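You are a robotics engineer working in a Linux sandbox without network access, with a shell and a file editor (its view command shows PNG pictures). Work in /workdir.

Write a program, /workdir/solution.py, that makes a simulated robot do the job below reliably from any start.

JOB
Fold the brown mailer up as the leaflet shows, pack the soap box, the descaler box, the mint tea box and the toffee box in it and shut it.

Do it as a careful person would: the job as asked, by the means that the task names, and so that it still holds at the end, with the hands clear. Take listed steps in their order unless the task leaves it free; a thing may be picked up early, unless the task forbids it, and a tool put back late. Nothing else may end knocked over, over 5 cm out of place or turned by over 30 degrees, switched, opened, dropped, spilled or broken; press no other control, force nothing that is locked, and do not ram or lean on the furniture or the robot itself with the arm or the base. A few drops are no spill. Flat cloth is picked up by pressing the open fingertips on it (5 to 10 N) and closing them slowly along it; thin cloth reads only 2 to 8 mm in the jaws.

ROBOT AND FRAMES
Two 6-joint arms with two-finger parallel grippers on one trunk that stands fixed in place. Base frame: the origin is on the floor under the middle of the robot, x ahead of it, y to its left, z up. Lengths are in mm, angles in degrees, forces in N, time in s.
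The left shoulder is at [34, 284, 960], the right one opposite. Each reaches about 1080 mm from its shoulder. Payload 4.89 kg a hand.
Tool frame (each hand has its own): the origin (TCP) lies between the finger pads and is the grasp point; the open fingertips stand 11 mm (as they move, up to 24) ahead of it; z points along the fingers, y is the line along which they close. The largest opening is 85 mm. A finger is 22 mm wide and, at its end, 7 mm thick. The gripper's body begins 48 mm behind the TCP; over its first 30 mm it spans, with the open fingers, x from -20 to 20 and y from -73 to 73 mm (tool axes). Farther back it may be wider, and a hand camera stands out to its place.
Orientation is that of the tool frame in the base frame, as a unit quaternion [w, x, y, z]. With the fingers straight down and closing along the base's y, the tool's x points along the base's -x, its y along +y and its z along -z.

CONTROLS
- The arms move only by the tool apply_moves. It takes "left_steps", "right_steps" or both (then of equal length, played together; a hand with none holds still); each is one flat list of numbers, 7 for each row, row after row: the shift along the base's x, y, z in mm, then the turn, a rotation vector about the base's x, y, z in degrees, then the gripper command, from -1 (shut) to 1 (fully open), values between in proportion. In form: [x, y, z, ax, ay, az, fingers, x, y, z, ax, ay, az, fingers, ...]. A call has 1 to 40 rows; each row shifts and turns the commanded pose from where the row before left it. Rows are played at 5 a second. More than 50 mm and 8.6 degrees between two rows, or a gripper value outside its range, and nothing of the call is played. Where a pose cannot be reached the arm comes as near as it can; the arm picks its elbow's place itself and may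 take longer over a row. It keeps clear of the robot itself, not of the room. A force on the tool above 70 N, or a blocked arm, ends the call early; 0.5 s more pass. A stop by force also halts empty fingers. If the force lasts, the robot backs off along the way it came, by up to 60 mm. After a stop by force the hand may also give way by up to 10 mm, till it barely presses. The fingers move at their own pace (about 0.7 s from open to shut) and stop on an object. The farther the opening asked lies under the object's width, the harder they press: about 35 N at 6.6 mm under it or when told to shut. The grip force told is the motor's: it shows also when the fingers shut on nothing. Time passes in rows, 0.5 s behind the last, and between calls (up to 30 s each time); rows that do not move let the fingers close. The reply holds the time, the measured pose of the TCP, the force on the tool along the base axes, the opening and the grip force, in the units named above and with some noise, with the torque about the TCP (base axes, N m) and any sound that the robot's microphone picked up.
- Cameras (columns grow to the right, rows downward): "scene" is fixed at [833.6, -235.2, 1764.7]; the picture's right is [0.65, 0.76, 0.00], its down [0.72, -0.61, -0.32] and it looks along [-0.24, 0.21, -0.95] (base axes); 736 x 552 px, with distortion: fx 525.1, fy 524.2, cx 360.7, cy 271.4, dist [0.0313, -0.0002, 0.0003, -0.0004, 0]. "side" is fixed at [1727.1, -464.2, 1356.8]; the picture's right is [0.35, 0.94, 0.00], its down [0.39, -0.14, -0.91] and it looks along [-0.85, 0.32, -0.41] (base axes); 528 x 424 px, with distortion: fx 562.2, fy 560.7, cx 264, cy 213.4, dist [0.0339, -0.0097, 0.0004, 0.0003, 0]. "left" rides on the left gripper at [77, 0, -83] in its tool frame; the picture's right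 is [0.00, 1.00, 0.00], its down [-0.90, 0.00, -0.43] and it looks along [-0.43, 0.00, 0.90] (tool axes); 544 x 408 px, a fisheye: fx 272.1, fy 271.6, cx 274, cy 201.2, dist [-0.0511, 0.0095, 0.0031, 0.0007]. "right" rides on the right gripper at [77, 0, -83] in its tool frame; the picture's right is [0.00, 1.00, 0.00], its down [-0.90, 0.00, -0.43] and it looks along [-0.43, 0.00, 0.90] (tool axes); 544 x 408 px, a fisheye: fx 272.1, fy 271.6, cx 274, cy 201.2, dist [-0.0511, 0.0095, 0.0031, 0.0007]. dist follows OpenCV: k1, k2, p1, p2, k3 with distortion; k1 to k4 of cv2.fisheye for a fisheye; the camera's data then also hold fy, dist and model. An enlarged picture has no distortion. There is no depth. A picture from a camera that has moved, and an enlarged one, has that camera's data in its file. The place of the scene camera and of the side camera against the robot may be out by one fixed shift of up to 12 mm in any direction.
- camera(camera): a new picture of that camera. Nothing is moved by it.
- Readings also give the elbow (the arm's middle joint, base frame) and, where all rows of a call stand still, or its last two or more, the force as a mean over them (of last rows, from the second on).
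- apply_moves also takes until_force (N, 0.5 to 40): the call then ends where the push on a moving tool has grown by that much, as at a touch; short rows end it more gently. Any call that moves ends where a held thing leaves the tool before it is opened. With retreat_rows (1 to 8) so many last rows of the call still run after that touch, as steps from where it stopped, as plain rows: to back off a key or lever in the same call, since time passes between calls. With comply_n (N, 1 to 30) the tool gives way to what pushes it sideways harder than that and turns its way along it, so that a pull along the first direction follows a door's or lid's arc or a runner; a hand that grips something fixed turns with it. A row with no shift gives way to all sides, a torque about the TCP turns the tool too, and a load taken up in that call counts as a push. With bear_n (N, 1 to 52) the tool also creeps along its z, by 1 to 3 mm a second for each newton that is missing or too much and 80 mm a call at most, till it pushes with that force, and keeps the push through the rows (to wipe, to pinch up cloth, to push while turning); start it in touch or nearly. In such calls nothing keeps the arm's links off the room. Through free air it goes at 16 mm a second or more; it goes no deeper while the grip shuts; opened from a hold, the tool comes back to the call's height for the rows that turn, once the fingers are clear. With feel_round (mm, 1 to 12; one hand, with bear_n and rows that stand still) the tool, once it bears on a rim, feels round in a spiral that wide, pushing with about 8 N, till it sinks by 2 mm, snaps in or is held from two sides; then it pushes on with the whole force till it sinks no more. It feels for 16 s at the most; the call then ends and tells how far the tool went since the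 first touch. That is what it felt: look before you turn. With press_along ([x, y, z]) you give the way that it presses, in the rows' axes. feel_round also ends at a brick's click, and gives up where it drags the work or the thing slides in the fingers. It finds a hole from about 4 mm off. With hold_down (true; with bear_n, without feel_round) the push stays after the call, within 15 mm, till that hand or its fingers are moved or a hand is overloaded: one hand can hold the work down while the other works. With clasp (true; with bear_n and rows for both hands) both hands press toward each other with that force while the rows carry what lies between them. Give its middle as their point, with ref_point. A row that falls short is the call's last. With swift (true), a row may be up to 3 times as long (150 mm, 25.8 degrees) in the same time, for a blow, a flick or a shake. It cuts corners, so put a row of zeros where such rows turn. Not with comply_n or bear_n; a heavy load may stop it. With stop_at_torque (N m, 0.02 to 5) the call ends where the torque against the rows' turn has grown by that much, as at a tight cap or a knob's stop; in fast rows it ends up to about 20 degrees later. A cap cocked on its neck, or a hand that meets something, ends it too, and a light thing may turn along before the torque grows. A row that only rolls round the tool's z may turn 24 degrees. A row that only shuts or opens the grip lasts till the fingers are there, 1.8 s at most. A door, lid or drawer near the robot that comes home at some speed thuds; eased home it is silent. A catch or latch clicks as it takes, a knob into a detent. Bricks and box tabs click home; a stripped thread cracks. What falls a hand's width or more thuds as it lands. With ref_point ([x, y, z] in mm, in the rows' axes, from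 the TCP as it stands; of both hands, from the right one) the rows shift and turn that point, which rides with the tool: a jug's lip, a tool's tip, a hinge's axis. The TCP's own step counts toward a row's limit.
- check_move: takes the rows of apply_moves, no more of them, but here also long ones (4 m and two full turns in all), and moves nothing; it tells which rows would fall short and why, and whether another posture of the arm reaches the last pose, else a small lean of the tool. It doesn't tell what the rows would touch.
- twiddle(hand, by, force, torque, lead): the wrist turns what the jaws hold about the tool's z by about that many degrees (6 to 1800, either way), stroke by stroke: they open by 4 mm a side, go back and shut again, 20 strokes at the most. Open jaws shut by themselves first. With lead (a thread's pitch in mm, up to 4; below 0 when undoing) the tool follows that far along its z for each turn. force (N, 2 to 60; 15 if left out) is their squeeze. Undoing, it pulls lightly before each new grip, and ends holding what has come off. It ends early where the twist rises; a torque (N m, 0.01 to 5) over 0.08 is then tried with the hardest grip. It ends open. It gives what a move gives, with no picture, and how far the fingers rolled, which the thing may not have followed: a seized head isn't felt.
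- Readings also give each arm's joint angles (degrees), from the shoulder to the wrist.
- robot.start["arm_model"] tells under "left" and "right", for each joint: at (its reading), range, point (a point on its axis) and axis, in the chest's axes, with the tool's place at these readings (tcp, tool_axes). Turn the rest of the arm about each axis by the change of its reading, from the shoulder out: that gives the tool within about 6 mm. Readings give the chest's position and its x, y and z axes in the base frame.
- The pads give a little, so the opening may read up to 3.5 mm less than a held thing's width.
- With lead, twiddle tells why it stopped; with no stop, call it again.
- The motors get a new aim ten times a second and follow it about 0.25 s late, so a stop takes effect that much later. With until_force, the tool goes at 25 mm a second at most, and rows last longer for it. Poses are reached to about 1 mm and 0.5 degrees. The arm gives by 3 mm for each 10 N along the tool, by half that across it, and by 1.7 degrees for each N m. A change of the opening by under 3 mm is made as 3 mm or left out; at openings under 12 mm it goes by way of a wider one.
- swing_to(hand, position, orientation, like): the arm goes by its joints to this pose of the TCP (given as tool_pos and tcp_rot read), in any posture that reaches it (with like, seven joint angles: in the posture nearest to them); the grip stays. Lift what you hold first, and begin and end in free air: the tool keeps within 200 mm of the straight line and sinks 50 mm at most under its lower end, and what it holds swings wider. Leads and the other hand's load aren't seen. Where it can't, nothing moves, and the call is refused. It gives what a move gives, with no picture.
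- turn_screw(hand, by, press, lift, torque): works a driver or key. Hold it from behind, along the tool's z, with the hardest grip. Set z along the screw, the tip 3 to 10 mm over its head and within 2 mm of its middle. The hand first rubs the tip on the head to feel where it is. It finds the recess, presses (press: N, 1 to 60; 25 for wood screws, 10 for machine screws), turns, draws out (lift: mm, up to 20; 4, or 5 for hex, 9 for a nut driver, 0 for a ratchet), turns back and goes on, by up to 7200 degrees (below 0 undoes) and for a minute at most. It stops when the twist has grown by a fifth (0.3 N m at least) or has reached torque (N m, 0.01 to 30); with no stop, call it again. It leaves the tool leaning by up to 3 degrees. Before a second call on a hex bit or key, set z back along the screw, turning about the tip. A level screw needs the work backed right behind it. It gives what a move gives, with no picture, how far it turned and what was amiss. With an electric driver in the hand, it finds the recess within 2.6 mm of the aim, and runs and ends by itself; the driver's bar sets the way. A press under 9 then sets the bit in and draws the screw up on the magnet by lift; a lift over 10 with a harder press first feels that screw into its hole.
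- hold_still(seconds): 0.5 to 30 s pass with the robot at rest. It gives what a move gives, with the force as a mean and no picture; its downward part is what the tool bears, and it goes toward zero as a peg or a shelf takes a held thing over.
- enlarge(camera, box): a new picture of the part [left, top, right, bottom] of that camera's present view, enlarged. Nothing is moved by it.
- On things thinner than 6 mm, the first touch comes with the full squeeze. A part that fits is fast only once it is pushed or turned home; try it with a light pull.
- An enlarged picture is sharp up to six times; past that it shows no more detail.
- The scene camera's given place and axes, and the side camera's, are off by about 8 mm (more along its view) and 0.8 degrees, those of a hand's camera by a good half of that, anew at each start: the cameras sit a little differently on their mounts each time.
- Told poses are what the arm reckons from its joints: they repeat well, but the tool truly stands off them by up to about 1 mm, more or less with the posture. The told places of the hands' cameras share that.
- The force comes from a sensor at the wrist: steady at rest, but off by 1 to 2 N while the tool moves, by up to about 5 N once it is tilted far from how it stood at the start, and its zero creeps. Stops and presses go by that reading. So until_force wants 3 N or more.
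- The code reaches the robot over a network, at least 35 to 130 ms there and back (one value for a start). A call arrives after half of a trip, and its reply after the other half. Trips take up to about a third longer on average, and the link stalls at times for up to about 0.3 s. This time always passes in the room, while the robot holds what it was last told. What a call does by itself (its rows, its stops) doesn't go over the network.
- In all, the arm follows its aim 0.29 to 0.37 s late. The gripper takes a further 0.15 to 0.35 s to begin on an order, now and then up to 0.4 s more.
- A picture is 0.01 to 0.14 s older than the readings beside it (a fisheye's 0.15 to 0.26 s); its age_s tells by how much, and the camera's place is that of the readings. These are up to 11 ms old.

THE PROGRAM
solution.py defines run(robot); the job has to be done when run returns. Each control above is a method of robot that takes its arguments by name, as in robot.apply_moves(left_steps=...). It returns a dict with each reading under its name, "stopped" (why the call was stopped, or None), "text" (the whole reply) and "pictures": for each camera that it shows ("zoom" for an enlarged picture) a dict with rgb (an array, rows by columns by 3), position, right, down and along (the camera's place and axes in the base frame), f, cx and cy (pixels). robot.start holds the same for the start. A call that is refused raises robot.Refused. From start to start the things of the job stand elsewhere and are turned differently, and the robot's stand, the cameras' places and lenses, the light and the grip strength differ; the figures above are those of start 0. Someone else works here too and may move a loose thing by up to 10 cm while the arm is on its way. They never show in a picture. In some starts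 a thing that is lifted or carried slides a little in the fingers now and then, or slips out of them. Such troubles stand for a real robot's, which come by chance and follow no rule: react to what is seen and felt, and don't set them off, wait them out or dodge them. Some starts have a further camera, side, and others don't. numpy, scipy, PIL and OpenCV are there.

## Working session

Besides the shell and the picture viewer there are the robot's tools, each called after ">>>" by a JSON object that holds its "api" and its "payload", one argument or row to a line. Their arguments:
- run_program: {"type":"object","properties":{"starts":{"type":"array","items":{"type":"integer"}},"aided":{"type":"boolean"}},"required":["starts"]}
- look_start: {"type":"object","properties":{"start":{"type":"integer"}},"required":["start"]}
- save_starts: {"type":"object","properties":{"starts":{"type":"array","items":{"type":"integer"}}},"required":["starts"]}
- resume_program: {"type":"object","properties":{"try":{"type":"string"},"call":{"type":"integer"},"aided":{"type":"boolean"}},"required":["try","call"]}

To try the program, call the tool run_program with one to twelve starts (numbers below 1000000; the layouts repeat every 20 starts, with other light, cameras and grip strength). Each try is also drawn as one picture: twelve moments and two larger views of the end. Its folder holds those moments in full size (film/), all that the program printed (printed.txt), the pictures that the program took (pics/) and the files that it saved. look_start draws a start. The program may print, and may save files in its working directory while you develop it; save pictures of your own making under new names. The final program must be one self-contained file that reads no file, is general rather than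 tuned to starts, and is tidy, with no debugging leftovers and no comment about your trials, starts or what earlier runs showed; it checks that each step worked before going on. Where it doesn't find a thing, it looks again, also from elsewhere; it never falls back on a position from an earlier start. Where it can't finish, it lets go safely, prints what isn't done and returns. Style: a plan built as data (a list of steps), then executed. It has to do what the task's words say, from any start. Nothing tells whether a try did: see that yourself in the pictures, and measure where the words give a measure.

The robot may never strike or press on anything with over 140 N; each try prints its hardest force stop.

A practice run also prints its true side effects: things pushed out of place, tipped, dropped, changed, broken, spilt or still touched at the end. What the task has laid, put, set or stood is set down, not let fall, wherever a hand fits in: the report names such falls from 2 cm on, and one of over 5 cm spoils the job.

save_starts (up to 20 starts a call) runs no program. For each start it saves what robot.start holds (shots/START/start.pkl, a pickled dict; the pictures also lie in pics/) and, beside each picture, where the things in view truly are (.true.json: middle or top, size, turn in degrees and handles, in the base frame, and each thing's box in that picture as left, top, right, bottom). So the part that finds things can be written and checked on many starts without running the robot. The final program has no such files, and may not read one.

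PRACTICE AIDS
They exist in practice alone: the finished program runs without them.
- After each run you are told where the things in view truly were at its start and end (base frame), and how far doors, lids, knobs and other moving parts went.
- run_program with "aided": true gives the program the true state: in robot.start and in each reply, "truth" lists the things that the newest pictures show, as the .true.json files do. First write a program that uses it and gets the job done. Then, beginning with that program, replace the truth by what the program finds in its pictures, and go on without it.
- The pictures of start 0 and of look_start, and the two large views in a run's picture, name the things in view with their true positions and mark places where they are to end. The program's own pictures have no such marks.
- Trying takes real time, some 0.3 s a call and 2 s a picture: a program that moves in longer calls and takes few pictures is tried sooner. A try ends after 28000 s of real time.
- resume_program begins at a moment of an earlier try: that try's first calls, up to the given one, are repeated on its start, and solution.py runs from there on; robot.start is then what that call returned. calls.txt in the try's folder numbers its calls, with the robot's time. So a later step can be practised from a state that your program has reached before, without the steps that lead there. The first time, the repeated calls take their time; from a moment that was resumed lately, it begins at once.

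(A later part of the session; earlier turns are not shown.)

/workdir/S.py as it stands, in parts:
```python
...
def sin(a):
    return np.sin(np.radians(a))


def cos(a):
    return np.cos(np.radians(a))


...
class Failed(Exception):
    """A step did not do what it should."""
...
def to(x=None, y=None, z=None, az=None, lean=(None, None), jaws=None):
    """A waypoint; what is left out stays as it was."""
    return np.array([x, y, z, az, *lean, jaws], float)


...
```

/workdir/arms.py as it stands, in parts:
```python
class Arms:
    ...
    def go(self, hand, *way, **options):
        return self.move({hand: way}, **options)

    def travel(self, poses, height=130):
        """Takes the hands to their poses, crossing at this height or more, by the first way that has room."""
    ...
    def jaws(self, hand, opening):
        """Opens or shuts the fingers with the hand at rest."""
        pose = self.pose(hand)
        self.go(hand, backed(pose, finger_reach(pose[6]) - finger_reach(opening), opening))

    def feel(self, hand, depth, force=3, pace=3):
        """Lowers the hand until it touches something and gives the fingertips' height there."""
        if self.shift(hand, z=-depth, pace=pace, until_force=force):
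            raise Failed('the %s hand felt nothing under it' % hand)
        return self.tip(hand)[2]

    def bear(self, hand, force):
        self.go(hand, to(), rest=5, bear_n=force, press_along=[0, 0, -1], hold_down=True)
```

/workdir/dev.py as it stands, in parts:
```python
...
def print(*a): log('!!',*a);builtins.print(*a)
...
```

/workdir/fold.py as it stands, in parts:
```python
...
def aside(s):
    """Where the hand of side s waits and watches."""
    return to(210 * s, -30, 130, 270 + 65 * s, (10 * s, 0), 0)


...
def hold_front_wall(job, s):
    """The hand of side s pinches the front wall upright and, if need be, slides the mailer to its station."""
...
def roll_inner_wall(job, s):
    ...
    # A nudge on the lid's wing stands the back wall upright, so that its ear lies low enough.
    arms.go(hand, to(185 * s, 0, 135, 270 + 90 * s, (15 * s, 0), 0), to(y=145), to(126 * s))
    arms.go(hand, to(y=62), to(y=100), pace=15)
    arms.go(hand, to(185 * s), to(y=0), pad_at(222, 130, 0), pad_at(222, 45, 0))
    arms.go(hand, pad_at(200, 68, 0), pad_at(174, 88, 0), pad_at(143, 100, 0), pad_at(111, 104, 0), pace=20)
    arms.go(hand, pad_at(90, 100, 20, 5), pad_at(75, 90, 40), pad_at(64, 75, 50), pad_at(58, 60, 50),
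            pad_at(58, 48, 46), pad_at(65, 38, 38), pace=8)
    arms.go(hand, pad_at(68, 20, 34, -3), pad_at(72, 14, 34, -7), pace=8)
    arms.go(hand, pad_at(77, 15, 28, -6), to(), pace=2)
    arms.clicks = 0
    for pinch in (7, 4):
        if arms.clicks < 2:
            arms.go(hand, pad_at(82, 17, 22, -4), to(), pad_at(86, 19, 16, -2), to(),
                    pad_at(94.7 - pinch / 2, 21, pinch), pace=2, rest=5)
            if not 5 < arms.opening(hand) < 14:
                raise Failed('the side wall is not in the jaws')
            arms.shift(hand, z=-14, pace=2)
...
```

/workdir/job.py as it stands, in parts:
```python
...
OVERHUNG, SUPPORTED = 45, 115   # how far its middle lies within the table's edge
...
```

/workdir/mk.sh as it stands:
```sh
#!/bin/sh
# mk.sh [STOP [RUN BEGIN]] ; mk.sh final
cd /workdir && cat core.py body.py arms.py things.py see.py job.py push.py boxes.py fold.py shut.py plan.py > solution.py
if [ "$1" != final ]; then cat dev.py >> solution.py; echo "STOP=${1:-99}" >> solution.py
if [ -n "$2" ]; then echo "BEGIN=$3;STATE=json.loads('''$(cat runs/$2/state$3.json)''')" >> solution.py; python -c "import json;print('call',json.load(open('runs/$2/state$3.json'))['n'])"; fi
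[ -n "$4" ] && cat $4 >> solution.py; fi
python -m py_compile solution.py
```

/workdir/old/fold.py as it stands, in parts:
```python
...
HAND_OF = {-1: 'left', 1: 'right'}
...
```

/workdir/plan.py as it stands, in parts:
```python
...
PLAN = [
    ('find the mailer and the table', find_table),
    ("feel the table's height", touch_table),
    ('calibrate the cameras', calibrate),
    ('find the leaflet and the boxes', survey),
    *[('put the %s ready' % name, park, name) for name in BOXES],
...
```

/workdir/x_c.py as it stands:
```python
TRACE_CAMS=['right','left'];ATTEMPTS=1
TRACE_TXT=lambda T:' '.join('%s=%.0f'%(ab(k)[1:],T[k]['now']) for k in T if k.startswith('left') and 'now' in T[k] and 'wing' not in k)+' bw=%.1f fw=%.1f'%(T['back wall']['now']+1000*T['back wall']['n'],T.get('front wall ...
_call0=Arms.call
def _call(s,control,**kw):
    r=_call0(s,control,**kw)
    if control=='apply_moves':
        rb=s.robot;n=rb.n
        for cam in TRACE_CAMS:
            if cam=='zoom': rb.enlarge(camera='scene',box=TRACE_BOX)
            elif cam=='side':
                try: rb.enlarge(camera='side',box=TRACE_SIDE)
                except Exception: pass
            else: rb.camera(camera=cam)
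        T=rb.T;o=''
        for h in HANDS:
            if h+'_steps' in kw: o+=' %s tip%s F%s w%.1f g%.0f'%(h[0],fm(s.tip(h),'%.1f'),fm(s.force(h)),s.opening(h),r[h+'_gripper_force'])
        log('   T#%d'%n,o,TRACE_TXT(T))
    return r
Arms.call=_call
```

View /workdir/mine/m.png

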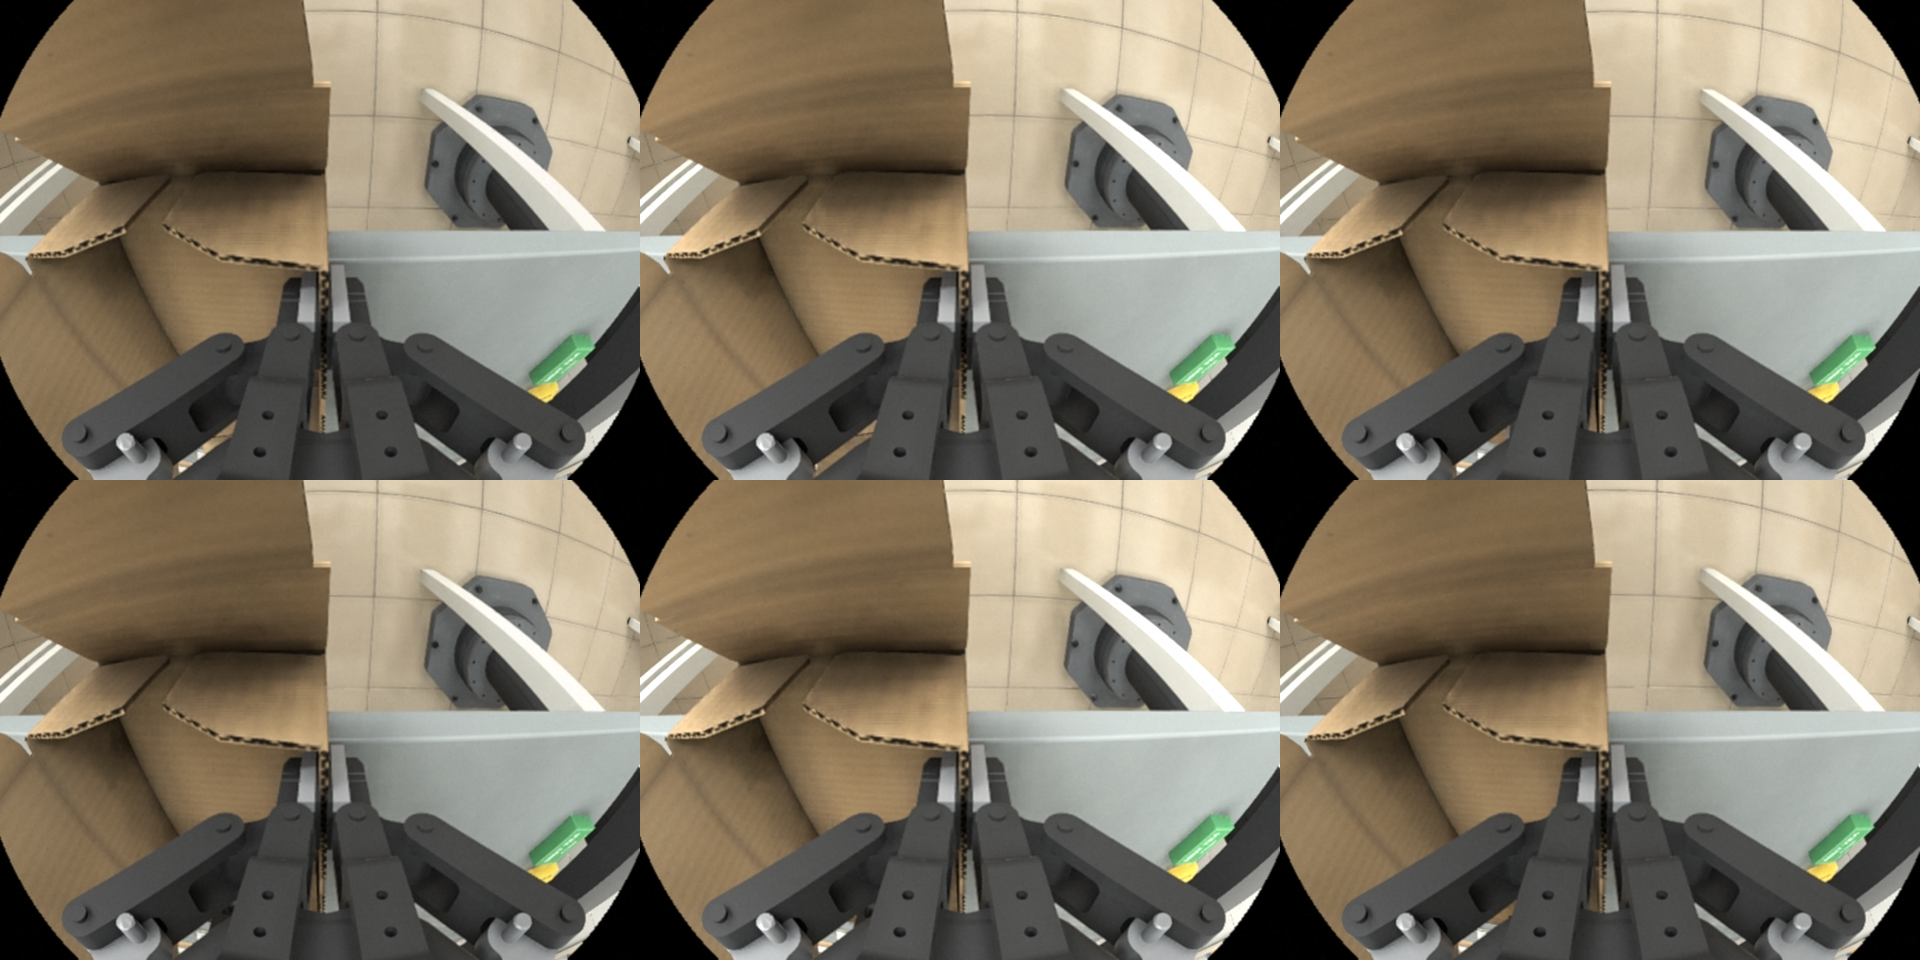

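```bash
cd /workdir && python3 - <<'E'
import cv2,glob,numpy as np
fs=sorted(glob.glob('runs/045_start60/pics/*_right.png'))
g=lambda f:cv2.GaussianBlur(cv2.imread(f,0),(0,0),1)
a=g('runs/045_start60/pics/293_right.png')
P=np.float32([[[85,205]],[[40,218]],[[200,222]],[[262,226]]])
for f in fs:
    q,s,e=cv2.calcOpticalFlowPyrLK(a,g(f),P,None,winSize=(21,21))
    print(f[-13:-10],np.round(q-P,1).reshape(-1))
E
sed -n 1,200p sim.py | cut -c1-220 | head -90
```

```text
283 [-2.9  1.5 -2.4  1.1  0.   0.1 -0.1  0.4]
287 [ 10.1  -6.5  44.  -14.9   0.    0.2  -0.2   0.8]
290 [ 2.  -0.4  1.9  0.2 -0.   0.2 -0.   0.6]
293 [0. 0. 0. 0. 0. 0. 0. 0.]
296 [ 9.4 -3.5 -1.6  0.7 -0.   0.1 -0.2  0.5]
299 [-2.6  1.3 -1.3  0.5  0.1  0.1  0.   0.4]
302 [-1.   0.7 -0.8  0.6 -0.1  0.2  0.2  0.2]
305 [-0.6  0.9  0.2  0.9 -0.1  0.3  0.   0.8]
309 [-0.9  1.4 -0.7  1.5 -0.1  0.   0.1  0.3]
312 [-0.7  0.7  0.1  0.8  0.   0.1 -0.3  0.6]
315 [-0.9  0.5 -0.6  0.5  0.   0.  -0.2  0.1]
318 [-1.   0.5 -0.6  0.3  0.2 -0.1 -0.1  0.1]
321 [-1.1  0.1 -1.1  0.   0.1 -0.2 -0.  -0.3]
324 [-1.   0.5 -0.6  0.3  0.1 -0.1 -0.2  0.1]
327 [-1.   0.6 -0.5  0.4  0.   0.  -0.2  0.2]
330 [-1.   0.6 -0.5  0.5 -0.   0.  -0.2  0.2]
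333 [-6.6  2.7  4.2 -0.8  0.  -0.  -0.  -0.1]
336 [ 7.5 -3.4  5.1 -0.5  0.1  0.1 -0.2  0.5]
340 [ 7.6 -3.3  4.9 -0.5 -0.   0.  -0.2  0.2]
"""My own rough model of the mailer and two floating hands, with a robot-like API."""
import numpy as np, mujoco, pickle, cv2, copy
from scipy.spatial.transform import Rotation as Rot
from PIL import Image
H=('left','right')
def rect(x0,x1,y0,y1): return [(x0,y0),(x1,y0),(x1,y1),(x0,y1)]
EAR=[(94.8,62),(145,62),(148.8,66),(148.8,101.5),(124,115),(94.8,117.3)]
WING=[(87.2,122.7),(95,124),(105,129),(114,137),(122,146),(130,157),(138.4,171),(138.4,209.5),(87.2,227.5)]
TU=[(82.3,234.7),(82.3,266),(80.5,275),(75.5,283),(68,288),(59,289.7)]
PAN={'base':(None,(0,0),None,rect(-98.1,98.1,-59,59),0),
 'front wall':('base',(0,-59),(-1,0),rect(-94.8,94.8,-119.1,-59),190),'back wall':('base',(0,59),(1,0),rect(-94.8,94.8,59,120),190),
 'lid':('back wall',(0,120),(1,0),rect(-87.2,87.2,120,234.7),174),'tuck flap':('lid',(0,234.7),(1,0),TU+[(-x,y) for x,y in TU[::-1]],165)}
for n,s in(('left',-1),('right',1)):
    m=lambda P,t=1:[(s*x,t*y) for x,y in P]
    PAN[n+' front ear']=('front wall',(s*94.8,-90),(0,-s),m(EAR,-1),55);PAN[n+' back ear']=('back wall',(s*94.8,90),(0,-s),m(EAR),55)
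    PAN[n+' lid wing']=('lid',(s*87.2,175),(0,-s),m(WING),105)
    PAN[n+' outer wall']=('base',(s*98.1,0),(0,-s),m([(98.1,-58.5),(104,-60.3),(159.2,-60.3),(159.2,60.3),(104,60.3),(98.1,58.5)]),118)
    PAN[n+' wall top']=(n+' outer wall',(s*159.2,0),(0,-s),m(rect(159.2,166,-56,56)),112)
    PAN[n+' inner wall']=(n+' wall top',(s*166,0),(0,-s),m([(166,-55.7),(223.8,-53),(223.8,53),(166,55.7)]),111)
ITEMS={'soap':(68,42,18),'descaler':(70,40,17),'mint tea':(70,44,18),'toffee':(66,40,17)}
f=lambda *v:' '.join('%g'%(a/1000) for a in v)
def box(x0,x1,y0,y1,z0,z1,name,extra=''):
    return f'<geom name="{name}" type="box" pos="{f((x0+x1)/2,(y0+y1)/2,(z0+z1)/2)}" size="{f(abs(x1-x0)/2,abs(y1-y0)/2,abs(z1-z0)/2)}" {extra}/>'
def bar(a,b,hx,r,name,extra):
    a=np.array(a,float);b=np.array(b,float);d=b-a;c=(a+b)/2
    return f'<geom name="{name}" type="box" pos="{f(0,*c)}" size="{f(hx,np.linalg.norm(d)/2+r*.7,r)}" euler="{np.arctan2(d[1],d[0])} 0 0" {extra}/>'
def xml(mu,pad,edge):
    meshes=''
    def body(n):
        nonlocal meshes
        par,o,ax,P,L=PAN[n];po=PAN[par][1] if par else (0,0)
        meshes+=f'<mesh name="{n}" vertex="{" ".join(f(x-o[0],y-o[1],z) for x,y in P for z in(-1.5,1.5))}"/>'
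        j=f'<joint name="{n}" axis="{ax[0]} {ax[1]} 0" range="-2 3.05" damping="{L*3e-5}" armature="2e-5" frictionloss=".01" solreffriction="0.002 1" solimpfriction=".9999 .9999 .001"/>' if par else '<freejoint name="bas
        g=f'type="mesh" mesh="{n}"'
        return f'<body name="{n}" pos="{f(o[0]-po[0],o[1]-po[1],0)}">{j}<geom name="{n}" {g} density="170" contype="1" conaffinity="15" friction="{mu}" rgba=".8 .63 .42 1"/>'+''.join(body(k) for k in PAN if PAN[k][0]==n)
    B=body('base');G='';EQ=''
    for h,ct in zip(H,(2,4)):
        e=f'contype="{ct}" conaffinity="{15-ct}" mass="0.02" rgba=".35 .35 {.35 if ct==2 else .5} 1" friction="0.7"';ep=e.replace('0.7',str(pad))
        G+=f'<body name="{h}" gravcomp="1"><freejoint name="{h}"/><inertial pos="0 0 0" mass="2" diaginertia=".02 .02 .02"/>'
        G+=f'<geom name="{h}_body" type="cylinder" fromto="{f(0,0,-104,0,0,-304)}" size=".039" {e}/>'+box(-53,-31,-16,16,-120,-84,h+'_block',e)+box(66,98,-14,14,-116,-84,h+'_cam',e)+box(36,70,-5,5,-126,-104,h+'_stalk',e)
        for s in(1,-1):
            n=f'{h}{"+" if s>0 else "-"}'
            G+=f'<body name="{n}l" pos="{f(0,s*13.2,-77)}">'+bar((0,0),(0,57.5),16,6,n+'link',e)+'</body>'
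            G+=f'<body name="{n}c">'+bar((0,0),(0,-50),10,6,n+'coupler',e)+'</body>'
            G+=f'<body name="{n}f" gravcomp="1"><joint name="{n}" type="slide" axis="0 {s} 0" armature="1" damping="150" stiffness="10000"/>'+box(-11,11,0,s*7,-37.5,0,n+'pad',ep)+box(-7.5,7.5,s*7,s*13,-46,-6.5,n+'back',e
        G+='</body>'
        for k,(L,r) in enumerate(((.055,.041),(.075,.041),(.06,.041),(.196,.042),(.212,.056))):
            G+=f'<body name="{h}_arm{k}" mocap="true"><geom name="{h}_arm{k}" type="{"cylinder" if k<3 else "capsule"}" size="{r} {L}" contype="0" conaffinity="0" rgba=".6 .75 .9 1"/></body>'
    for i,(n,s) in enumerate(ITEMS.items()):
        G+=f'<body name="{n}"><freejoint name="{n}"/><geom name="{n}" type="box" size="{f(*np.array(s)/2)}" mass=".03" contype="1" conaffinity="15" friction="{mu}" rgba="{("1 .6 .7",".2 .4 .9",".2 .7 .3","1 .9 .2")[i]} 1
    G+=f'<body name="leaflet" mocap="true"><geom name="leaflet" type="box" size=".21 .16 .004" euler="{np.arctan2(265,185)} 0 0" contype="8" conaffinity="7" rgba="1 1 .9 1"/></body>'
    return f'''<mujoco><compiler angle="radian"/><option timestep="0.001" integrator="implicitfast" cone="elliptic" impratio="10" iterations="30"><flag multiccd="enable"/></option>
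<default><geom solref="0.004 1" solimp=".95 .99 .001"/></default><asset>{meshes}</asset>
<worldbody><geom name="table" type="box" size=".43 .35 .015" pos=".66 {edge/1e3+.35} .725" contype="0" conaffinity="6" friction=".4" rgba=".55 .58 .58 1"/><geom name="plane" type="plane" size="2 2 1" pos="0 0 .74" contyp
def tiplen(w): return np.sqrt(57.5**2-(w/2-5.6)**2)-33.1
CORN=np.array([(a,b,c) for a in(-1,1) for b in(-1,1) for c in(-1,1)])
def ab(n): return "".join(w[0] for w in n.split()) if " " in n else n
class Arm:
    def __init__(s,m):
        k=[0,1,3,4,5,6];s.at=np.array(m['at'])[k];s.P=np.array(m['point'])[k]+[0,0,960];s.A=np.array(m['axis'])[k];s.rng=np.array(m['range'])[k]
        s.t=np.array(m['tcp'])+[0,0,960];s.R=np.array(m['tool_axes']).T;s.q=s.at.copy()
    def fk(s,q):
        R=np.eye(3);t=np.zeros(3);P=[];A=[]
        for i in range(6):
            P.append(R@s.P[i]+t);A.append(R@s.A[i]);Q=cv2.Rodrigues(s.A[i]*np.radians(q[i]-s.at[i]))[0]
            t=t+R@(s.P[i]-Q@s.P[i]);R=R@Q
        return R@s.t+t,R@s.R,np.array(P),np.array(A)
    def ik(s,p,R):
        for _ in range(20):
            t,Q,P,A=s.fk(s.q);e=np.r_[(p-t)/300,cv2.Rodrigues(R@Q.T)[0].ravel()]
            if np.abs(e).max()<1e-3:break
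            J=np.vstack([np.cross(A,t-P).T/300,A.T]);s.q=s.q+np.degrees(np.linalg.solve(J.T@J+1e-4*np.eye(6),J.T@e)).clip(-10,10);s.q[2]=max(s.q[2],4)
        return P,A,np.abs(e).max()
class Sim:
    class Refused(Exception):pass
    def __init__(s,start=0,pose=(640,-105,0),leaf=(620,320),mu=.5,pad=0.7,items=None,edge=-220):
        s.m=m=mujoco.MjModel.from_xml_string(xml(mu,pad,edge));s.d=d=mujoco.MjData(m)
        st=pickle.load(open(f'shots/{start}/start.pkl','rb'));s.am=st['arm_model']
        s.S=dict(cmd={},w={h:85. for h in H},wt={h:85. for h in H},set={n:0. for n in PAN if n!='base'},latch={h:False for h in H},arm={h:Arm(st['arm_model'][h]) for h in H})
        d.joint('base').qpos[:]=[pose[0]/1e3,pose[1]/1e3,.7415,np.cos(np.radians(pose[2]/2)),0,0,np.sin(np.radians(pose[2]/2))]
        d.mocap_pos[m.body('leaflet').mocapid[0]]=[leaf[0]/1e3,leaf[1]/1e3,.873]
        for n,p in zip(ITEMS,items or((300,-100),(300,50),(1000,-100),(1000,50))): d.joint(n).qpos[:3]=[p[0]/1e3,p[1]/1e3,.749]
        for h in H:
            d.joint(h).qpos[:]=[*np.array(st[h+'_tool_pos'])/1e3,*st[h+'_tcp_rot']];s.S['cmd'][h]=(np.array(st[h+'_tool_pos']),Rot.from_quat(st[h+'_tcp_rot'],scalar_first=True))
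            for k in '+-': d.joint(h+k).qpos=.0425
            a=m.joint(h).dofadr[0];m.dof_damping[a:a+3]=150;m.dof_damping[a+3:a+6]=1.3
        s.names=list(s.S['set']);s.jid=np.array([m.joint(n).id for n in s.names]);s.qa=m.jnt_qposadr[s.jid];s.M0=np.array([PAN[n][4]*.00076 for n in s.names]);s.S['set']=np.zeros(len(s.jid))
        s.frames=[];s.touch={};s.near={};s.film=0;s.rown=0;s.sound=None
        s.run({},.1);s.start=s.reply()
    def save(s,n): pickle.dump((s.S,s.d.qpos.copy(),s.d.time,s.d.mocap_pos.copy()),open(f'mine/{n}.st','wb'))
```

```bash
cd /workdir && cp fold.py fold_042.py && cat > x_e.py <<'E'
def roll_inner_wall(job, s):
    def pad_at(x, z, jaws, lean=0):
        return to(s * (x + jaws / 2 * cos(lean)), -3, z - jaws / 2 * sin(lean), 270, (s * lean, -5), jaws)
    job.inset = SUPPORTED if s > 0 else OVERHUNG
    arms, hand = hold_front_wall(job, -s), HAND_OF[s]
    arms.go(hand, to(185 * s, 0, 135, 270 + 90 * s, (15 * s, 0), 0), to(y=145), to(126 * s))
    arms.go(hand, to(y=62), to(y=100), pace=15)
    arms.go(hand, to(185 * s), to(y=0), pad_at(222, 130, 0), pad_at(222, 45, 0))
    arms.go(hand, pad_at(200, 68, 0), pad_at(174, 88, 0), pad_at(143, 100, 0), pad_at(111, 104, 0), pace=20)
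    arms.go(hand, pad_at(90, 100, 20, 5), pad_at(82, 90, 28), pace=8)
    for p in ((85, 74, 28), (84, 62, 28), (82, 52, 22), (81, 38, 22), (83, 26, 19, -2), (86, 20, 16, -2), (91, 16, 7, -2),(91, 9, 7, -2)):
        arms.go(hand, pad_at(*p), pace=4,rest=2)
    arms.jaws(hand, 20)
    arms.go(hand, to(z=85,lean=(0,-5)), to(94.7*s,jaws=0), rest=3)
    if not 61 < arms.feel(hand, 25) < 70:
        raise Failed('the side wall does not stand')
    arms.bear(hand, 8)
    arms.bear(hand, 25)
    arms.travel({hand: aside(s)})
PLAN[14]=(PLAN[14][0],roll_inner_wall,-1)
E
sed -i "s/^TRACE_CAMS=\['right','left'\]/TRACE_CAMS=['left']/; s/+1000\*T\['back wall'\]\['n'\]//" x_c.py; cat x_e.py x_c.py > x_t.py; ./mk.sh 15 042_start60 14 x_t.py
```

```text
call 244
```

>>> {"api": "resume_program", "payload": {
  "try": "042_start60",
  "call": 244,
  "aided": true
}}

```text
start 60: the program ran to its end; ended at 472 s after 44 calls; force stops 0; side effects: welcome front is still touched; picture: runs/046_start60/film.png
truly, at the start (base frame, mm): brown mailer middle [632.0, -95.0, 741.0], turned -5.0 degrees; soap box middle [433.0, 116.0, 749.0], turned 87.0 degrees; brown mailer inside top [632.0, -91.0, 743.0], turned -5.0 degrees; descaler box middle [303.0, 104.0, 748.0], turned 34.0 degrees; mint tea box middle [987.0, -96.0, 749.0], turned 14.0 degrees; toffee box middle [829.0, 18.0, 748.0], turned -130.0 degrees; leaflet middle [562.0, 314.0, 873.0], turned 5.0 degrees; brown mailer left lid wing middle [540.0, 93.0, 741.0], turned to 0.0 degrees (shut 90.0, open 0.0); brown mailer front wall middle [623.0, -184.0, 741.0], turned to 0.0 degrees (shut 90.0, open 0.0); brown mailer tuck flap middle [657.0, 166.0, 741.0], turned to -0.0 degrees (shut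 90.0, open 0.0); brown mailer right front ear middle [744.0, -194.0, 741.0], turned to -0.0 degrees (shut 90.0, open 0.0); brown mailer lid middle [649.0, 82.0, 741.0], turned to -0.0 degrees (shut 90.0, open 0.0); brown mailer left back ear middle [519.0, 4.0, 741.0], turned to 0.0 degrees (shut 90.0, open 0.0); brown mailer left front ear middle [503.0, -171.0, 741.0], turned to -0.0 degrees (shut 90.0, open 0.0); brown mailer right outer wall middle [760.0, -107.0, 741.0], turned to -0.0 degrees (shut 90.0, open 0.0); brown mailer back wall middle [640.0, -6.0, 741.0], turned to -0.0 degrees (shut 90.0, open 0.0)
truly, at the end (base frame, mm): brown mailer middle [597.0, -197.0, 755.0], turned -91.0 degrees; soap box middle [433.0, 116.0, 749.0], turned 87.0 degrees; brown mailer inside top [601.0, -197.0, 757.0], turned -91.0 degrees; descaler box middle [303.0, 104.0, 748.0], turned 34.0 degrees; mint tea box middle [281.0, -102.0, 749.0], turned -107.0 degrees; toffee box middle [260.0, 0.0, 748.0], turned -160.0 degrees; brown mailer right front ear middle [562.0, -297.0, 763.0], turned to 86.5 degrees (shut 90.0, open 0.0); brown mailer front wall middle [537.0, -203.0, 786.0], turned to 88.4 degrees (shut 90.0, open 0.0); brown mailer right outer wall middle [595.0, -318.0, 749.0], turned to 45.1 degrees (shut 90.0, open 0.0); brown mailer right wall top middle [596.0, -347.0, 767.0], turned to 1.2 degrees (shut 90.0, open 0.0); brown mailer left wall top middle [600.0, -76.0, 837.0], turned to 33.1 degrees (shut 90.0, open 0.0); brown mailer right back ear middle [633.0, -300.0, 764.0], turned to 83.5 degrees (shut 90.0, open 0.0); brown mailer right inner wall middle [596.0, -375.0, 786.0], turned to 1.3 degrees (shut 90.0, open 0.0); brown mailer left inner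 wall middle [599.0, -107.0, 842.0], turned to 79.1 degrees (shut 90.0, open 0.0); brown mailer left outer wall middle [599.0, -88.0, 806.0], turned to 52.3 degrees (shut 90.0, open 0.0); brown mailer back wall middle [660.0, -204.0, 783.0], turned to 82.2 degrees (shut 90.0, open 0.0)
truly, parts that move: brown mailer left lid wing turns from 90 (shut) to 0 (open) degrees: 0 at the start, 0 to 1.5 on the way, 1.4 at the end; brown mailer front wall turns from 90 (shut) to 0 (open) degrees: 0 at the start, 0 to 89.8 on the way, 88.4 at the end; brown mailer tuck flap turns from 90 (shut) to 0 (open) degrees: -0 at the start, -0 to -0 on the way, -0 at the end; brown mailer right front ear turns from 90 (shut) to 0 (open) degrees: -0 at the start, -0 to 86.5 on the way, 86.5 at the end; brown mailer lid turns from 90 (shut) to 0 (open) degrees: -0 at the start, -0 to 1.4 on the way, 1.4 at the end; brown mailer left back ear turns from 90 (shut) to 0 (open) degrees: 0 at the start, 0 to 90.2 on the way, 82.4 at the end; brown mailer left front ear turns from 90 (shut) to 0 (open) degrees: -0 at the start, -0 to 90 on the way, 87.3 at the end; brown mailer right outer wall turns from 90 (shut) to 0 (open) degrees: -0 at the start, -0 to 45.6 on the way, 45.1 at the end
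The mailer is folded, packed and shut.
```

```bash
cd /workdir && tail -n +5 runs/046_start60/log.txt | sed 's/ bw=.*//'
```

```text
   T#253  l tip(-111.1 -3.5 104.4) F(-1 -0 -0) w0.0 g24 iw=3 wt=4 ow=87 fe=89 be=89
   T#255  l tip(-95.8 -2.3 91.2) F(-1 0 3) w27.6 g0 iw=13 wt=29 ow=90 fe=90 be=90
   T#257  l tip(-98.5 -2.7 77.2) F(0 0 5) w28.1 g0 iw=12 wt=46 ow=90 fe=90 be=90
   T#259  l tip(-96.5 -2.5 66.2) F(3 -0 8) w28.3 g2 iw=20 wt=72 ow=90 fe=90 be=90
   T#261  l tip(-91.8 -2.1 57.2) F(1 -0 8) w23.2 g1 iw=37 wt=89 ow=90 fe=90 be=90
   T#263  l tip(-91.4 -2.5 39.7) F(1 1 4) w22.8 g1 iw=61 wt=93 ow=90 fe=90 be=90
   T#265  l tip(-90.8 -2.4 30.9) F(1 -1 9) w20.7 g4 iw=67 wt=94 ow=89 fe=90 be=90
   T#267  l tip(-90.4 -2.3 30.0) F(2 -3 20) w20.7 g12 iw=68 wt=94 ow=90 fe=90 be=90
   T#269  l tip(-91.0 -2.2 30.0) F(2 -5 27) w18.9 g25 iw=76 wt=88 ow=89 fe=90 be=90
   T#271  l tip(-90.6 -2.1 29.9) F(-0 -6 41) w18.9 g25 iw=79 wt=86 ow=90 fe=90 be=90
   T#273  l tip(-90.6 -1.5 30.4) F(-0 0 0) w20.7 g2 iw=78 wt=84 ow=89 fe=90 be=89
   T#275  l tip(-97.1 -2.7 64.9) F(5 -1 1) w7.1 g30 iw=132 wt=23 ow=90 fe=90 be=90
   T#277  l tip(-97.6 -2.4 63.0) F(2 -1 0) w7.1 g30 iw=134 wt=22 ow=90 fe=90 be=90
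   #278 feel l 63.0 open 7.1
   T#279  l tip(-97.8 -2.4 62.9) F(4 -1 8) w7.1 g30 iw=134 wt=23 ow=90 fe=90 be=90
   T#281  l tip(-97.8 -2.3 62.8) F(1 -5 25) w7.1 g30 iw=134 wt=23 ow=90 fe=90 be=90
   #283 STOP stopped in row 5 (left hand): the held thing left the tool; the commanded pose is now the measured one
   T#283  l tip(-115.9 -6.4 117.5) F(0 0 -0) w0.0 g25 iw=79 wt=33 ow=52 fe=87 be=82
   T#285  l tip(-120.5 -8.3 129.6) F(-0 -0 -0) w0.0 g24 iw=79 wt=33 ow=52 fe=87 be=82
   T#287  l tip(-209.8 -29.4 130.2) F(0 0 0) w0.0 g25 iw=79 wt=33 ow=52 fe=87 be=82
!! The mailer is folded, packed and shut.
END #288 t472
```

```bash
cd /workdir && python3 - <<'E'
s=open('fold.py').read()
a=s.index("    arms.go(hand, pad_at(90, 100, 20, 5)");b=s.index("    arms.go(hand, pad_at(77, 15, 28, -6)")
s=s[:a]+"""    arms.go(hand, pad_at(90, 100, 20, 5), pad_at(82, 90, 28), pace=8)
    arms.go(hand, pad_at(84, 74, 28), pad_at(83, 62, 28), pad_at(81, 51, 22), pad_at(78, 42, 25), pace=4, rest=10)
    arms.go(hand, pad_at(68, 20, 34, -3), pad_at(72, 14, 34, -7), pace=8)
"""+s[b:]
open('fold.py','w').write(s)
E
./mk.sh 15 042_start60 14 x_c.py
```

```text
call 244
```

>>> {"api": "resume_program", "payload": {
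  "try": "042_start60",
  "call": 244,
  "aided": true
}}

```text
start 60: the program ran to its end; ended at 479 s after 40 calls; force stops 0; side effects: welcome front is still touched; picture: runs/047_start60/film.png
truly, at the start (base frame, mm): brown mailer middle [632.0, -95.0, 741.0], turned -5.0 degrees; soap box middle [433.0, 116.0, 749.0], turned 87.0 degrees; brown mailer inside top [632.0, -91.0, 743.0], turned -5.0 degrees; descaler box middle [303.0, 104.0, 748.0], turned 34.0 degrees; mint tea box middle [987.0, -96.0, 749.0], turned 14.0 degrees; toffee box middle [829.0, 18.0, 748.0], turned -130.0 degrees; leaflet middle [562.0, 314.0, 873.0], turned 5.0 degrees; brown mailer left lid wing middle [540.0, 93.0, 741.0], turned to 0.0 degrees (shut 90.0, open 0.0); brown mailer front wall middle [623.0, -184.0, 741.0], turned to 0.0 degrees (shut 90.0, open 0.0); brown mailer tuck flap middle [657.0, 166.0, 741.0], turned to -0.0 degrees (shut 90.0, open 0.0); brown mailer right front ear middle [744.0, -194.0, 741.0], turned to -0.0 degrees (shut 90.0, open 0.0); brown mailer lid middle [649.0, 82.0, 741.0], turned to -0.0 degrees (shut 90.0, open 0.0); brown mailer left back ear middle [519.0, 4.0, 741.0], turned to 0.0 degrees (shut 90.0, open 0.0); brown mailer left front ear middle [503.0, -171.0, 741.0], turned to -0.0 degrees (shut 90.0, open 0.0); brown mailer right outer wall middle [760.0, -107.0, 741.0], turned to -0.0 degrees (shut 90.0, open 0.0); brown mailer back wall middle [640.0, -6.0, 741.0], turned to -0.0 degrees (shut 90.0, open 0.0)
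truly, at the end (base frame, mm): brown mailer middle [597.0, -207.0, 742.0], turned -91.0 degrees; soap box middle [433.0, 116.0, 749.0], turned 87.0 degrees; brown mailer inside top [601.0, -207.0, 743.0], turned -91.0 degrees; descaler box middle [303.0, 104.0, 748.0], turned 34.0 degrees; mint tea box middle [281.0, -102.0, 749.0], turned -107.0 degrees; toffee box middle [260.0, 0.0, 748.0], turned -160.0 degrees; brown mailer right front ear middle [563.0, -303.0, 771.0], turned to 86.5 degrees (shut 90.0, open 0.0); brown mailer front wall middle [538.0, -206.0, 772.0], turned to 89.7 degrees (shut 90.0, open 0.0); brown mailer right outer wall middle [595.0, -327.0, 763.0], turned to 45.2 degrees (shut 90.0, open 0.0); brown mailer right wall top middle [595.0, -350.0, 788.0], turned to 1.2 degrees (shut 90.0, open 0.0); brown mailer right back ear middle [630.0, -305.0, 772.0], turned to 83.7 degrees (shut 90.0, open 0.0); brown mailer right inner wall middle [595.0, -373.0, 812.0], turned to 1.3 degrees (shut 90.0, open 0.0); brown mailer back wall middle [658.0, -208.0, 772.0], turned to 87.4 degrees (shut 90.0, open 0.0); brown mailer left lid wing middle [662.0, -98.0, 861.0], turned to 1.4 degrees (shut 90.0, open 0.0); brown mailer right lid wing middle [659.0, -317.0, 861.0], turned to 0.3 degrees (shut 90.0, open 0.0); brown mailer left wall top middle [599.0, -111.0, 803.0], turned to 86.6 degrees (shut 90.0, open 0.0)
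truly, parts that move: brown mailer left lid wing turns from 90 (shut) to 0 (open) degrees: 0 at the start, 0 to 1.5 on the way, 1.4 at the end; brown mailer front wall turns from 90 (shut) to 0 (open) degrees: 0 at the start, 0 to 90.3 on the way, 89.7 at the end; brown mailer tuck flap turns from 90 (shut) to 0 (open) degrees: -0 at the start, -0 to -0 on the way, -0 at the end; brown mailer right front ear turns from 90 (shut) to 0 (open) degrees: -0 at the start, -0 to 86.6 on the way, 86.5 at the end; brown mailer lid turns from 90 (shut) to 0 (open) degrees: -0 at the start, -0 to 1.4 on the way, 1.4 at the end; brown mailer left back ear turns from 90 (shut) to 0 (open) degrees: 0 at the start, 0 to 90.2 on the way, 89.7 at the end; brown mailer left front ear turns from 90 (shut) to 0 (open) degrees: -0 at the start, -0 to 90 on the way, 89.7 at the end; brown mailer right outer wall turns from 90 (shut) to 0 (open) degrees: -0 at the start, -0 to 45.6 on the way, 45.2 at the end
The mailer is folded, packed and shut.
```

```bash
cd /workdir && tail -n +5 runs/047_start60/log.txt | sed 's/ fe=.*//'
```

```text
   T#253  l tip(-110.7 -3.7 104.4) F(-0 1 -0) w0.0 g24 iw=3 wt=4 ow=88
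   T#255  l tip(-96.1 -1.9 90.7) F(-1 1 3) w27.6 g0 iw=13 wt=29 ow=90
   T#257  l tip(-89.9 -2.4 43.0) F(1 0 3) w25.5 g1 iw=76 wt=72 ow=90
   T#259  l tip(-89.4 -2.7 15.2) F(1 0 2) w34.5 g0 iw=79 wt=80 ow=89
   T#261  l tip(-90.4 -2.6 16.9) F(0 0 -0) w28.8 g1 iw=84 wt=80 ow=89
   T#263  l tip(-95.6 -2.8 20.6) F(-0 0 -3) w9.2 g7 iw=111 wt=69 ow=90
   T#265  l tip(-94.9 -2.0 12.9) F(-2 -2 10) w9.2 g7 iw=106 wt=74 ow=90
   T#267  l tip(-94.9 -2.0 12.9) F(0 0 0) w20.0 g0 iw=105 wt=74 ow=90
   T#269  l tip(-94.7 -4.0 15.0) F(0 -0 -0) w9.2 g16 iw=109 wt=71 ow=90
   T#271  l tip(-94.7 -3.7 13.3) F(-3 -4 23) w9.2 g16 iw=106 wt=74 ow=90
   T#273  l tip(-94.8 -3.8 13.1) F(0 0 0) w20.5 g0 iw=106 wt=74 ow=90
   T#275  l tip(-94.4 -4.0 73.1) F(-0 0 -0) w0.0 g25 iw=106 wt=74 ow=90
   T#277  l tip(-94.7 -4.1 66.4) F(1 -0 1) w0.0 g25 iw=104 wt=74 ow=90
   #278 feel l 66.4 open 0.0
   T#279  l tip(-94.4 -4.1 65.4) F(-1 -1 8) w0.0 g20 iw=101 wt=78 ow=90
   #281 <heard: click, click>
   T#281  l tip(-93.5 -4.2 64.8) F(1 -3 24) w0.0 g20 iw=93 wt=87 ow=90
   T#283  l tip(-211.5 -29.9 118.0) F(0 -0 0) w0.0 g24 iw=93 wt=87 ow=90
!! The mailer is folded, packed and shut.
END #284 t479
```

```bash
cd /workdir && python3 - <<'E'
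s=open('fold.py').read()
a=s.index("def roll_inner_wall")
t=s[a:].replace("""    arms.go(hand, pad_at(84, 74, 28), pad_at(83, 62, 28), pad_at(81, 51, 22), pad_at(78, 42, 25), pace=4, rest=10)
""","""    arms.go(hand, pad_at(84, 74, 28), pad_at(83, 62, 28),pace=4)
    arms.go(hand, pad_at(82, 56, 25),pace=4)
    arms.go(hand, pad_at(81, 51, 22),pace=4)
    arms.go(hand, pad_at(80, 47, 22),pace=4)
    arms.go(hand, pad_at(78, 42, 25), pace=4)
    arms.go(hand, to(), rest=10)
""")
open('x_e.py','w').write(t+"PLAN[14]=(PLAN[14][0],roll_inner_wall,-1)\n")
E
cat x_e.py x_c.py > x_t.py; ./mk.sh 15 042_start60 14 x_t.py
```

```text
call 244
```

>>> {"api": "resume_program", "payload": {
  "try": "042_start60",
  "call": 244,
  "aided": true
}}

```text
start 60: the program ran to its end; ended at 477 s after 44 calls; force stops 0; side effects: welcome front is still touched; picture: runs/048_start60/film.png
truly, at the start (base frame, mm): brown mailer middle [632.0, -95.0, 741.0], turned -5.0 degrees; soap box middle [433.0, 116.0, 749.0], turned 87.0 degrees; brown mailer inside top [632.0, -91.0, 743.0], turned -5.0 degrees; descaler box middle [303.0, 104.0, 748.0], turned 34.0 degrees; mint tea box middle [987.0, -96.0, 749.0], turned 14.0 degrees; toffee box middle [829.0, 18.0, 748.0], turned -130.0 degrees; leaflet middle [562.0, 314.0, 873.0], turned 5.0 degrees; brown mailer left lid wing middle [540.0, 93.0, 741.0], turned to 0.0 degrees (shut 90.0, open 0.0); brown mailer front wall middle [623.0, -184.0, 741.0], turned to 0.0 degrees (shut 90.0, open 0.0); brown mailer tuck flap middle [657.0, 166.0, 741.0], turned to -0.0 degrees (shut 90.0, open 0.0); brown mailer right front ear middle [744.0, -194.0, 741.0], turned to -0.0 degrees (shut 90.0, open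 0.0); brown mailer lid middle [649.0, 82.0, 741.0], turned to -0.0 degrees (shut 90.0, open 0.0); brown mailer left back ear middle [519.0, 4.0, 741.0], turned to 0.0 degrees (shut 90.0, open 0.0); brown mailer left front ear middle [503.0, -171.0, 741.0], turned to -0.0 degrees (shut 90.0, open 0.0); brown mailer right outer wall middle [760.0, -107.0, 741.0], turned to -0.0 degrees (shut 90.0, open 0.0); brown mailer back wall middle [640.0, -6.0, 741.0], turned to -0.0 degrees (shut 90.0, open 0.0)
truly, at the end (base frame, mm): brown mailer middle [597.0, -206.0, 742.0], turned -91.0 degrees; soap box middle [433.0, 116.0, 749.0], turned 87.0 degrees; brown mailer inside top [601.0, -206.0, 743.0], turned -91.0 degrees; descaler box middle [303.0, 104.0, 748.0], turned 34.0 degrees; mint tea box middle [281.0, -102.0, 749.0], turned -107.0 degrees; toffee box middle [260.0, 0.0, 748.0], turned -160.0 degrees; brown mailer right front ear middle [563.0, -302.0, 771.0], turned to 86.5 degrees (shut 90.0, open 0.0); brown mailer front wall middle [538.0, -205.0, 772.0], turned to 89.8 degrees (shut 90.0, open 0.0); brown mailer right outer wall middle [595.0, -326.0, 763.0], turned to 45.2 degrees (shut 90.0, open 0.0); brown mailer right wall top middle [595.0, -350.0, 787.0], turned to 1.2 degrees (shut 90.0, open 0.0); brown mailer right back ear middle [630.0, -304.0, 772.0], turned to 83.8 degrees (shut 90.0, open 0.0); brown mailer right inner wall middle [595.0, -372.0, 812.0], turned to 1.3 degrees (shut 90.0, open 0.0); brown mailer back wall middle [657.0, -207.0, 772.0], turned to 87.5 degrees (shut 90.0, open 0.0); brown mailer left lid wing middle [661.0, -98.0, 861.0], turned to 1.4 degrees (shut 90.0, open 0.0); brown mailer right lid wing middle [659.0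, -317.0, 861.0], turned to 0.3 degrees (shut 90.0, open 0.0); brown mailer left wall top middle [598.0, -111.0, 803.0], turned to 90.7 degrees (shut 90.0, open 0.0)
truly, parts that move: brown mailer left lid wing turns from 90 (shut) to 0 (open) degrees: 0 at the start, 0 to 1.5 on the way, 1.4 at the end; brown mailer front wall turns from 90 (shut) to 0 (open) degrees: 0 at the start, 0 to 89.8 on the way, 89.8 at the end; brown mailer tuck flap turns from 90 (shut) to 0 (open) degrees: -0 at the start, -0 to -0 on the way, -0 at the end; brown mailer right front ear turns from 90 (shut) to 0 (open) degrees: -0 at the start, -0 to 86.5 on the way, 86.5 at the end; brown mailer lid turns from 90 (shut) to 0 (open) degrees: -0 at the start, -0 to 1.4 on the way, 1.4 at the end; brown mailer left back ear turns from 90 (shut) to 0 (open) degrees: 0 at the start, 0 to 90.1 on the way, 90 at the end; brown mailer left front ear turns from 90 (shut) to 0 (open) degrees: -0 at the start, -0 to 90 on the way, 90 at the end; brown mailer right outer wall turns from 90 (shut) to 0 (open) degrees: -0 at the start, -0 to 45.6 on the way, 45.2 at the end
The mailer is folded, packed and shut.
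```

```bash
cd /workdir && tail -n +5 runs/048_start60/log.txt | sed 's/ fe=.*//'
```

```text
   T#253  l tip(-110.8 -3.8 104.2) F(-1 0 -0) w0.0 g24 iw=3 wt=4 ow=88
   T#255  l tip(-96.2 -1.9 91.4) F(-1 0 3) w27.6 g0 iw=13 wt=28 ow=90
   T#257  l tip(-95.4 -2.4 66.2) F(2 0 9) w28.3 g2 iw=20 wt=72 ow=90
   T#259  l tip(-94.3 -2.3 60.0) F(0 -0 7) w25.5 g1 iw=23 wt=89 ow=90
   T#261  l tip(-91.0 -2.1 56.2) F(1 -1 9) w23.7 g1 iw=29 wt=95 ow=90
   T#263  l tip(-89.2 -2.1 52.3) F(2 -1 9) w24.4 g2 iw=37 wt=99 ow=90
   T#265  l tip(-90.1 -2.2 43.3) F(1 0 2) w22.8 g1 iw=49 wt=98 ow=90
   T#267  l tip(-90.4 -2.4 43.0) F(1 -1 2) w26.5 g0 iw=45 wt=98 ow=89
   T#269  l tip(-89.6 -3.9 14.0) F(1 0 1) w34.7 g1 iw=61 wt=98 ow=89
   T#271  l tip(-90.4 -2.1 17.1) F(2 -2 -0) w29.2 g4 iw=67 wt=95 ow=89
   T#273  l tip(-95.3 -2.4 20.8) F(-2 1 -3) w9.2 g10 iw=110 wt=70 ow=90
   #275 <heard: click, click>
   T#275  l tip(-95.0 -1.9 14.9) F(-3 -4 15) w9.7 g10 iw=100 wt=80 ow=90
   T#277  l tip(-95.1 -1.9 14.9) F(0 0 0) w19.6 g0 iw=99 wt=80 ow=90
   T#279  l tip(-95.0 -2.4 77.0) F(0 -0 -0) w0.0 g24 iw=99 wt=81 ow=90
   T#281  l tip(-95.1 -2.4 65.9) F(0 -0 1) w0.0 g25 iw=99 wt=81 ow=90
   #282 feel l 65.9 open 0.0
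   T#283  l tip(-94.5 -2.4 65.4) F(-0 -2 9) w0.0 g20 iw=99 wt=81 ow=90
   T#285  l tip(-93.7 -2.1 64.0) F(-0 -4 25) w0.0 g19 iw=89 wt=92 ow=90
   T#287  l tip(-211.0 -30.4 117.7) F(0 0 0) w0.0 g24 iw=89 wt=91 ow=90
!! The mailer is folded, packed and shut.
END #288 t477
```

```bash
cd /workdir && python3 - <<'E'
import cv2,numpy as np
o=[]
for f in ('047_start60/pics/294','047_start60/pics/296','048_start60/pics/296','048_start60/pics/298','048_start60/pics/302','048_start60/pics/306'):
    I=cv2.imread('runs/%s_left.png'%f)[90:408,130:430];o.append(cv2.resize(I,None,fx=1.7,fy=1.7,interpolation=cv2.INTER_CUBIC))
cv2.imwrite('mine/m.png',np.vstack([np.hstack(o[:3]),np.hstack(o[3:])]))
E
grep -n "" runs/047_start60/calls.txt | sed -n 255,258p | cut -c1-900
```

```text
255:255 443.2 s apply_moves
256:256 443.2 s camera
257:257 448.9 s apply_moves
258:258 449.0 s camera[ WARN:0@0.008] global loadsave.cpp:275 findDecoder imread_('runs/047_start60/pics/294_left.png'): can't open/read file: check file path/integrity
Traceback (most recent call last):
  File "<stdin>", line 4, in <module>
TypeError: 'NoneType' object is not subscriptable
```

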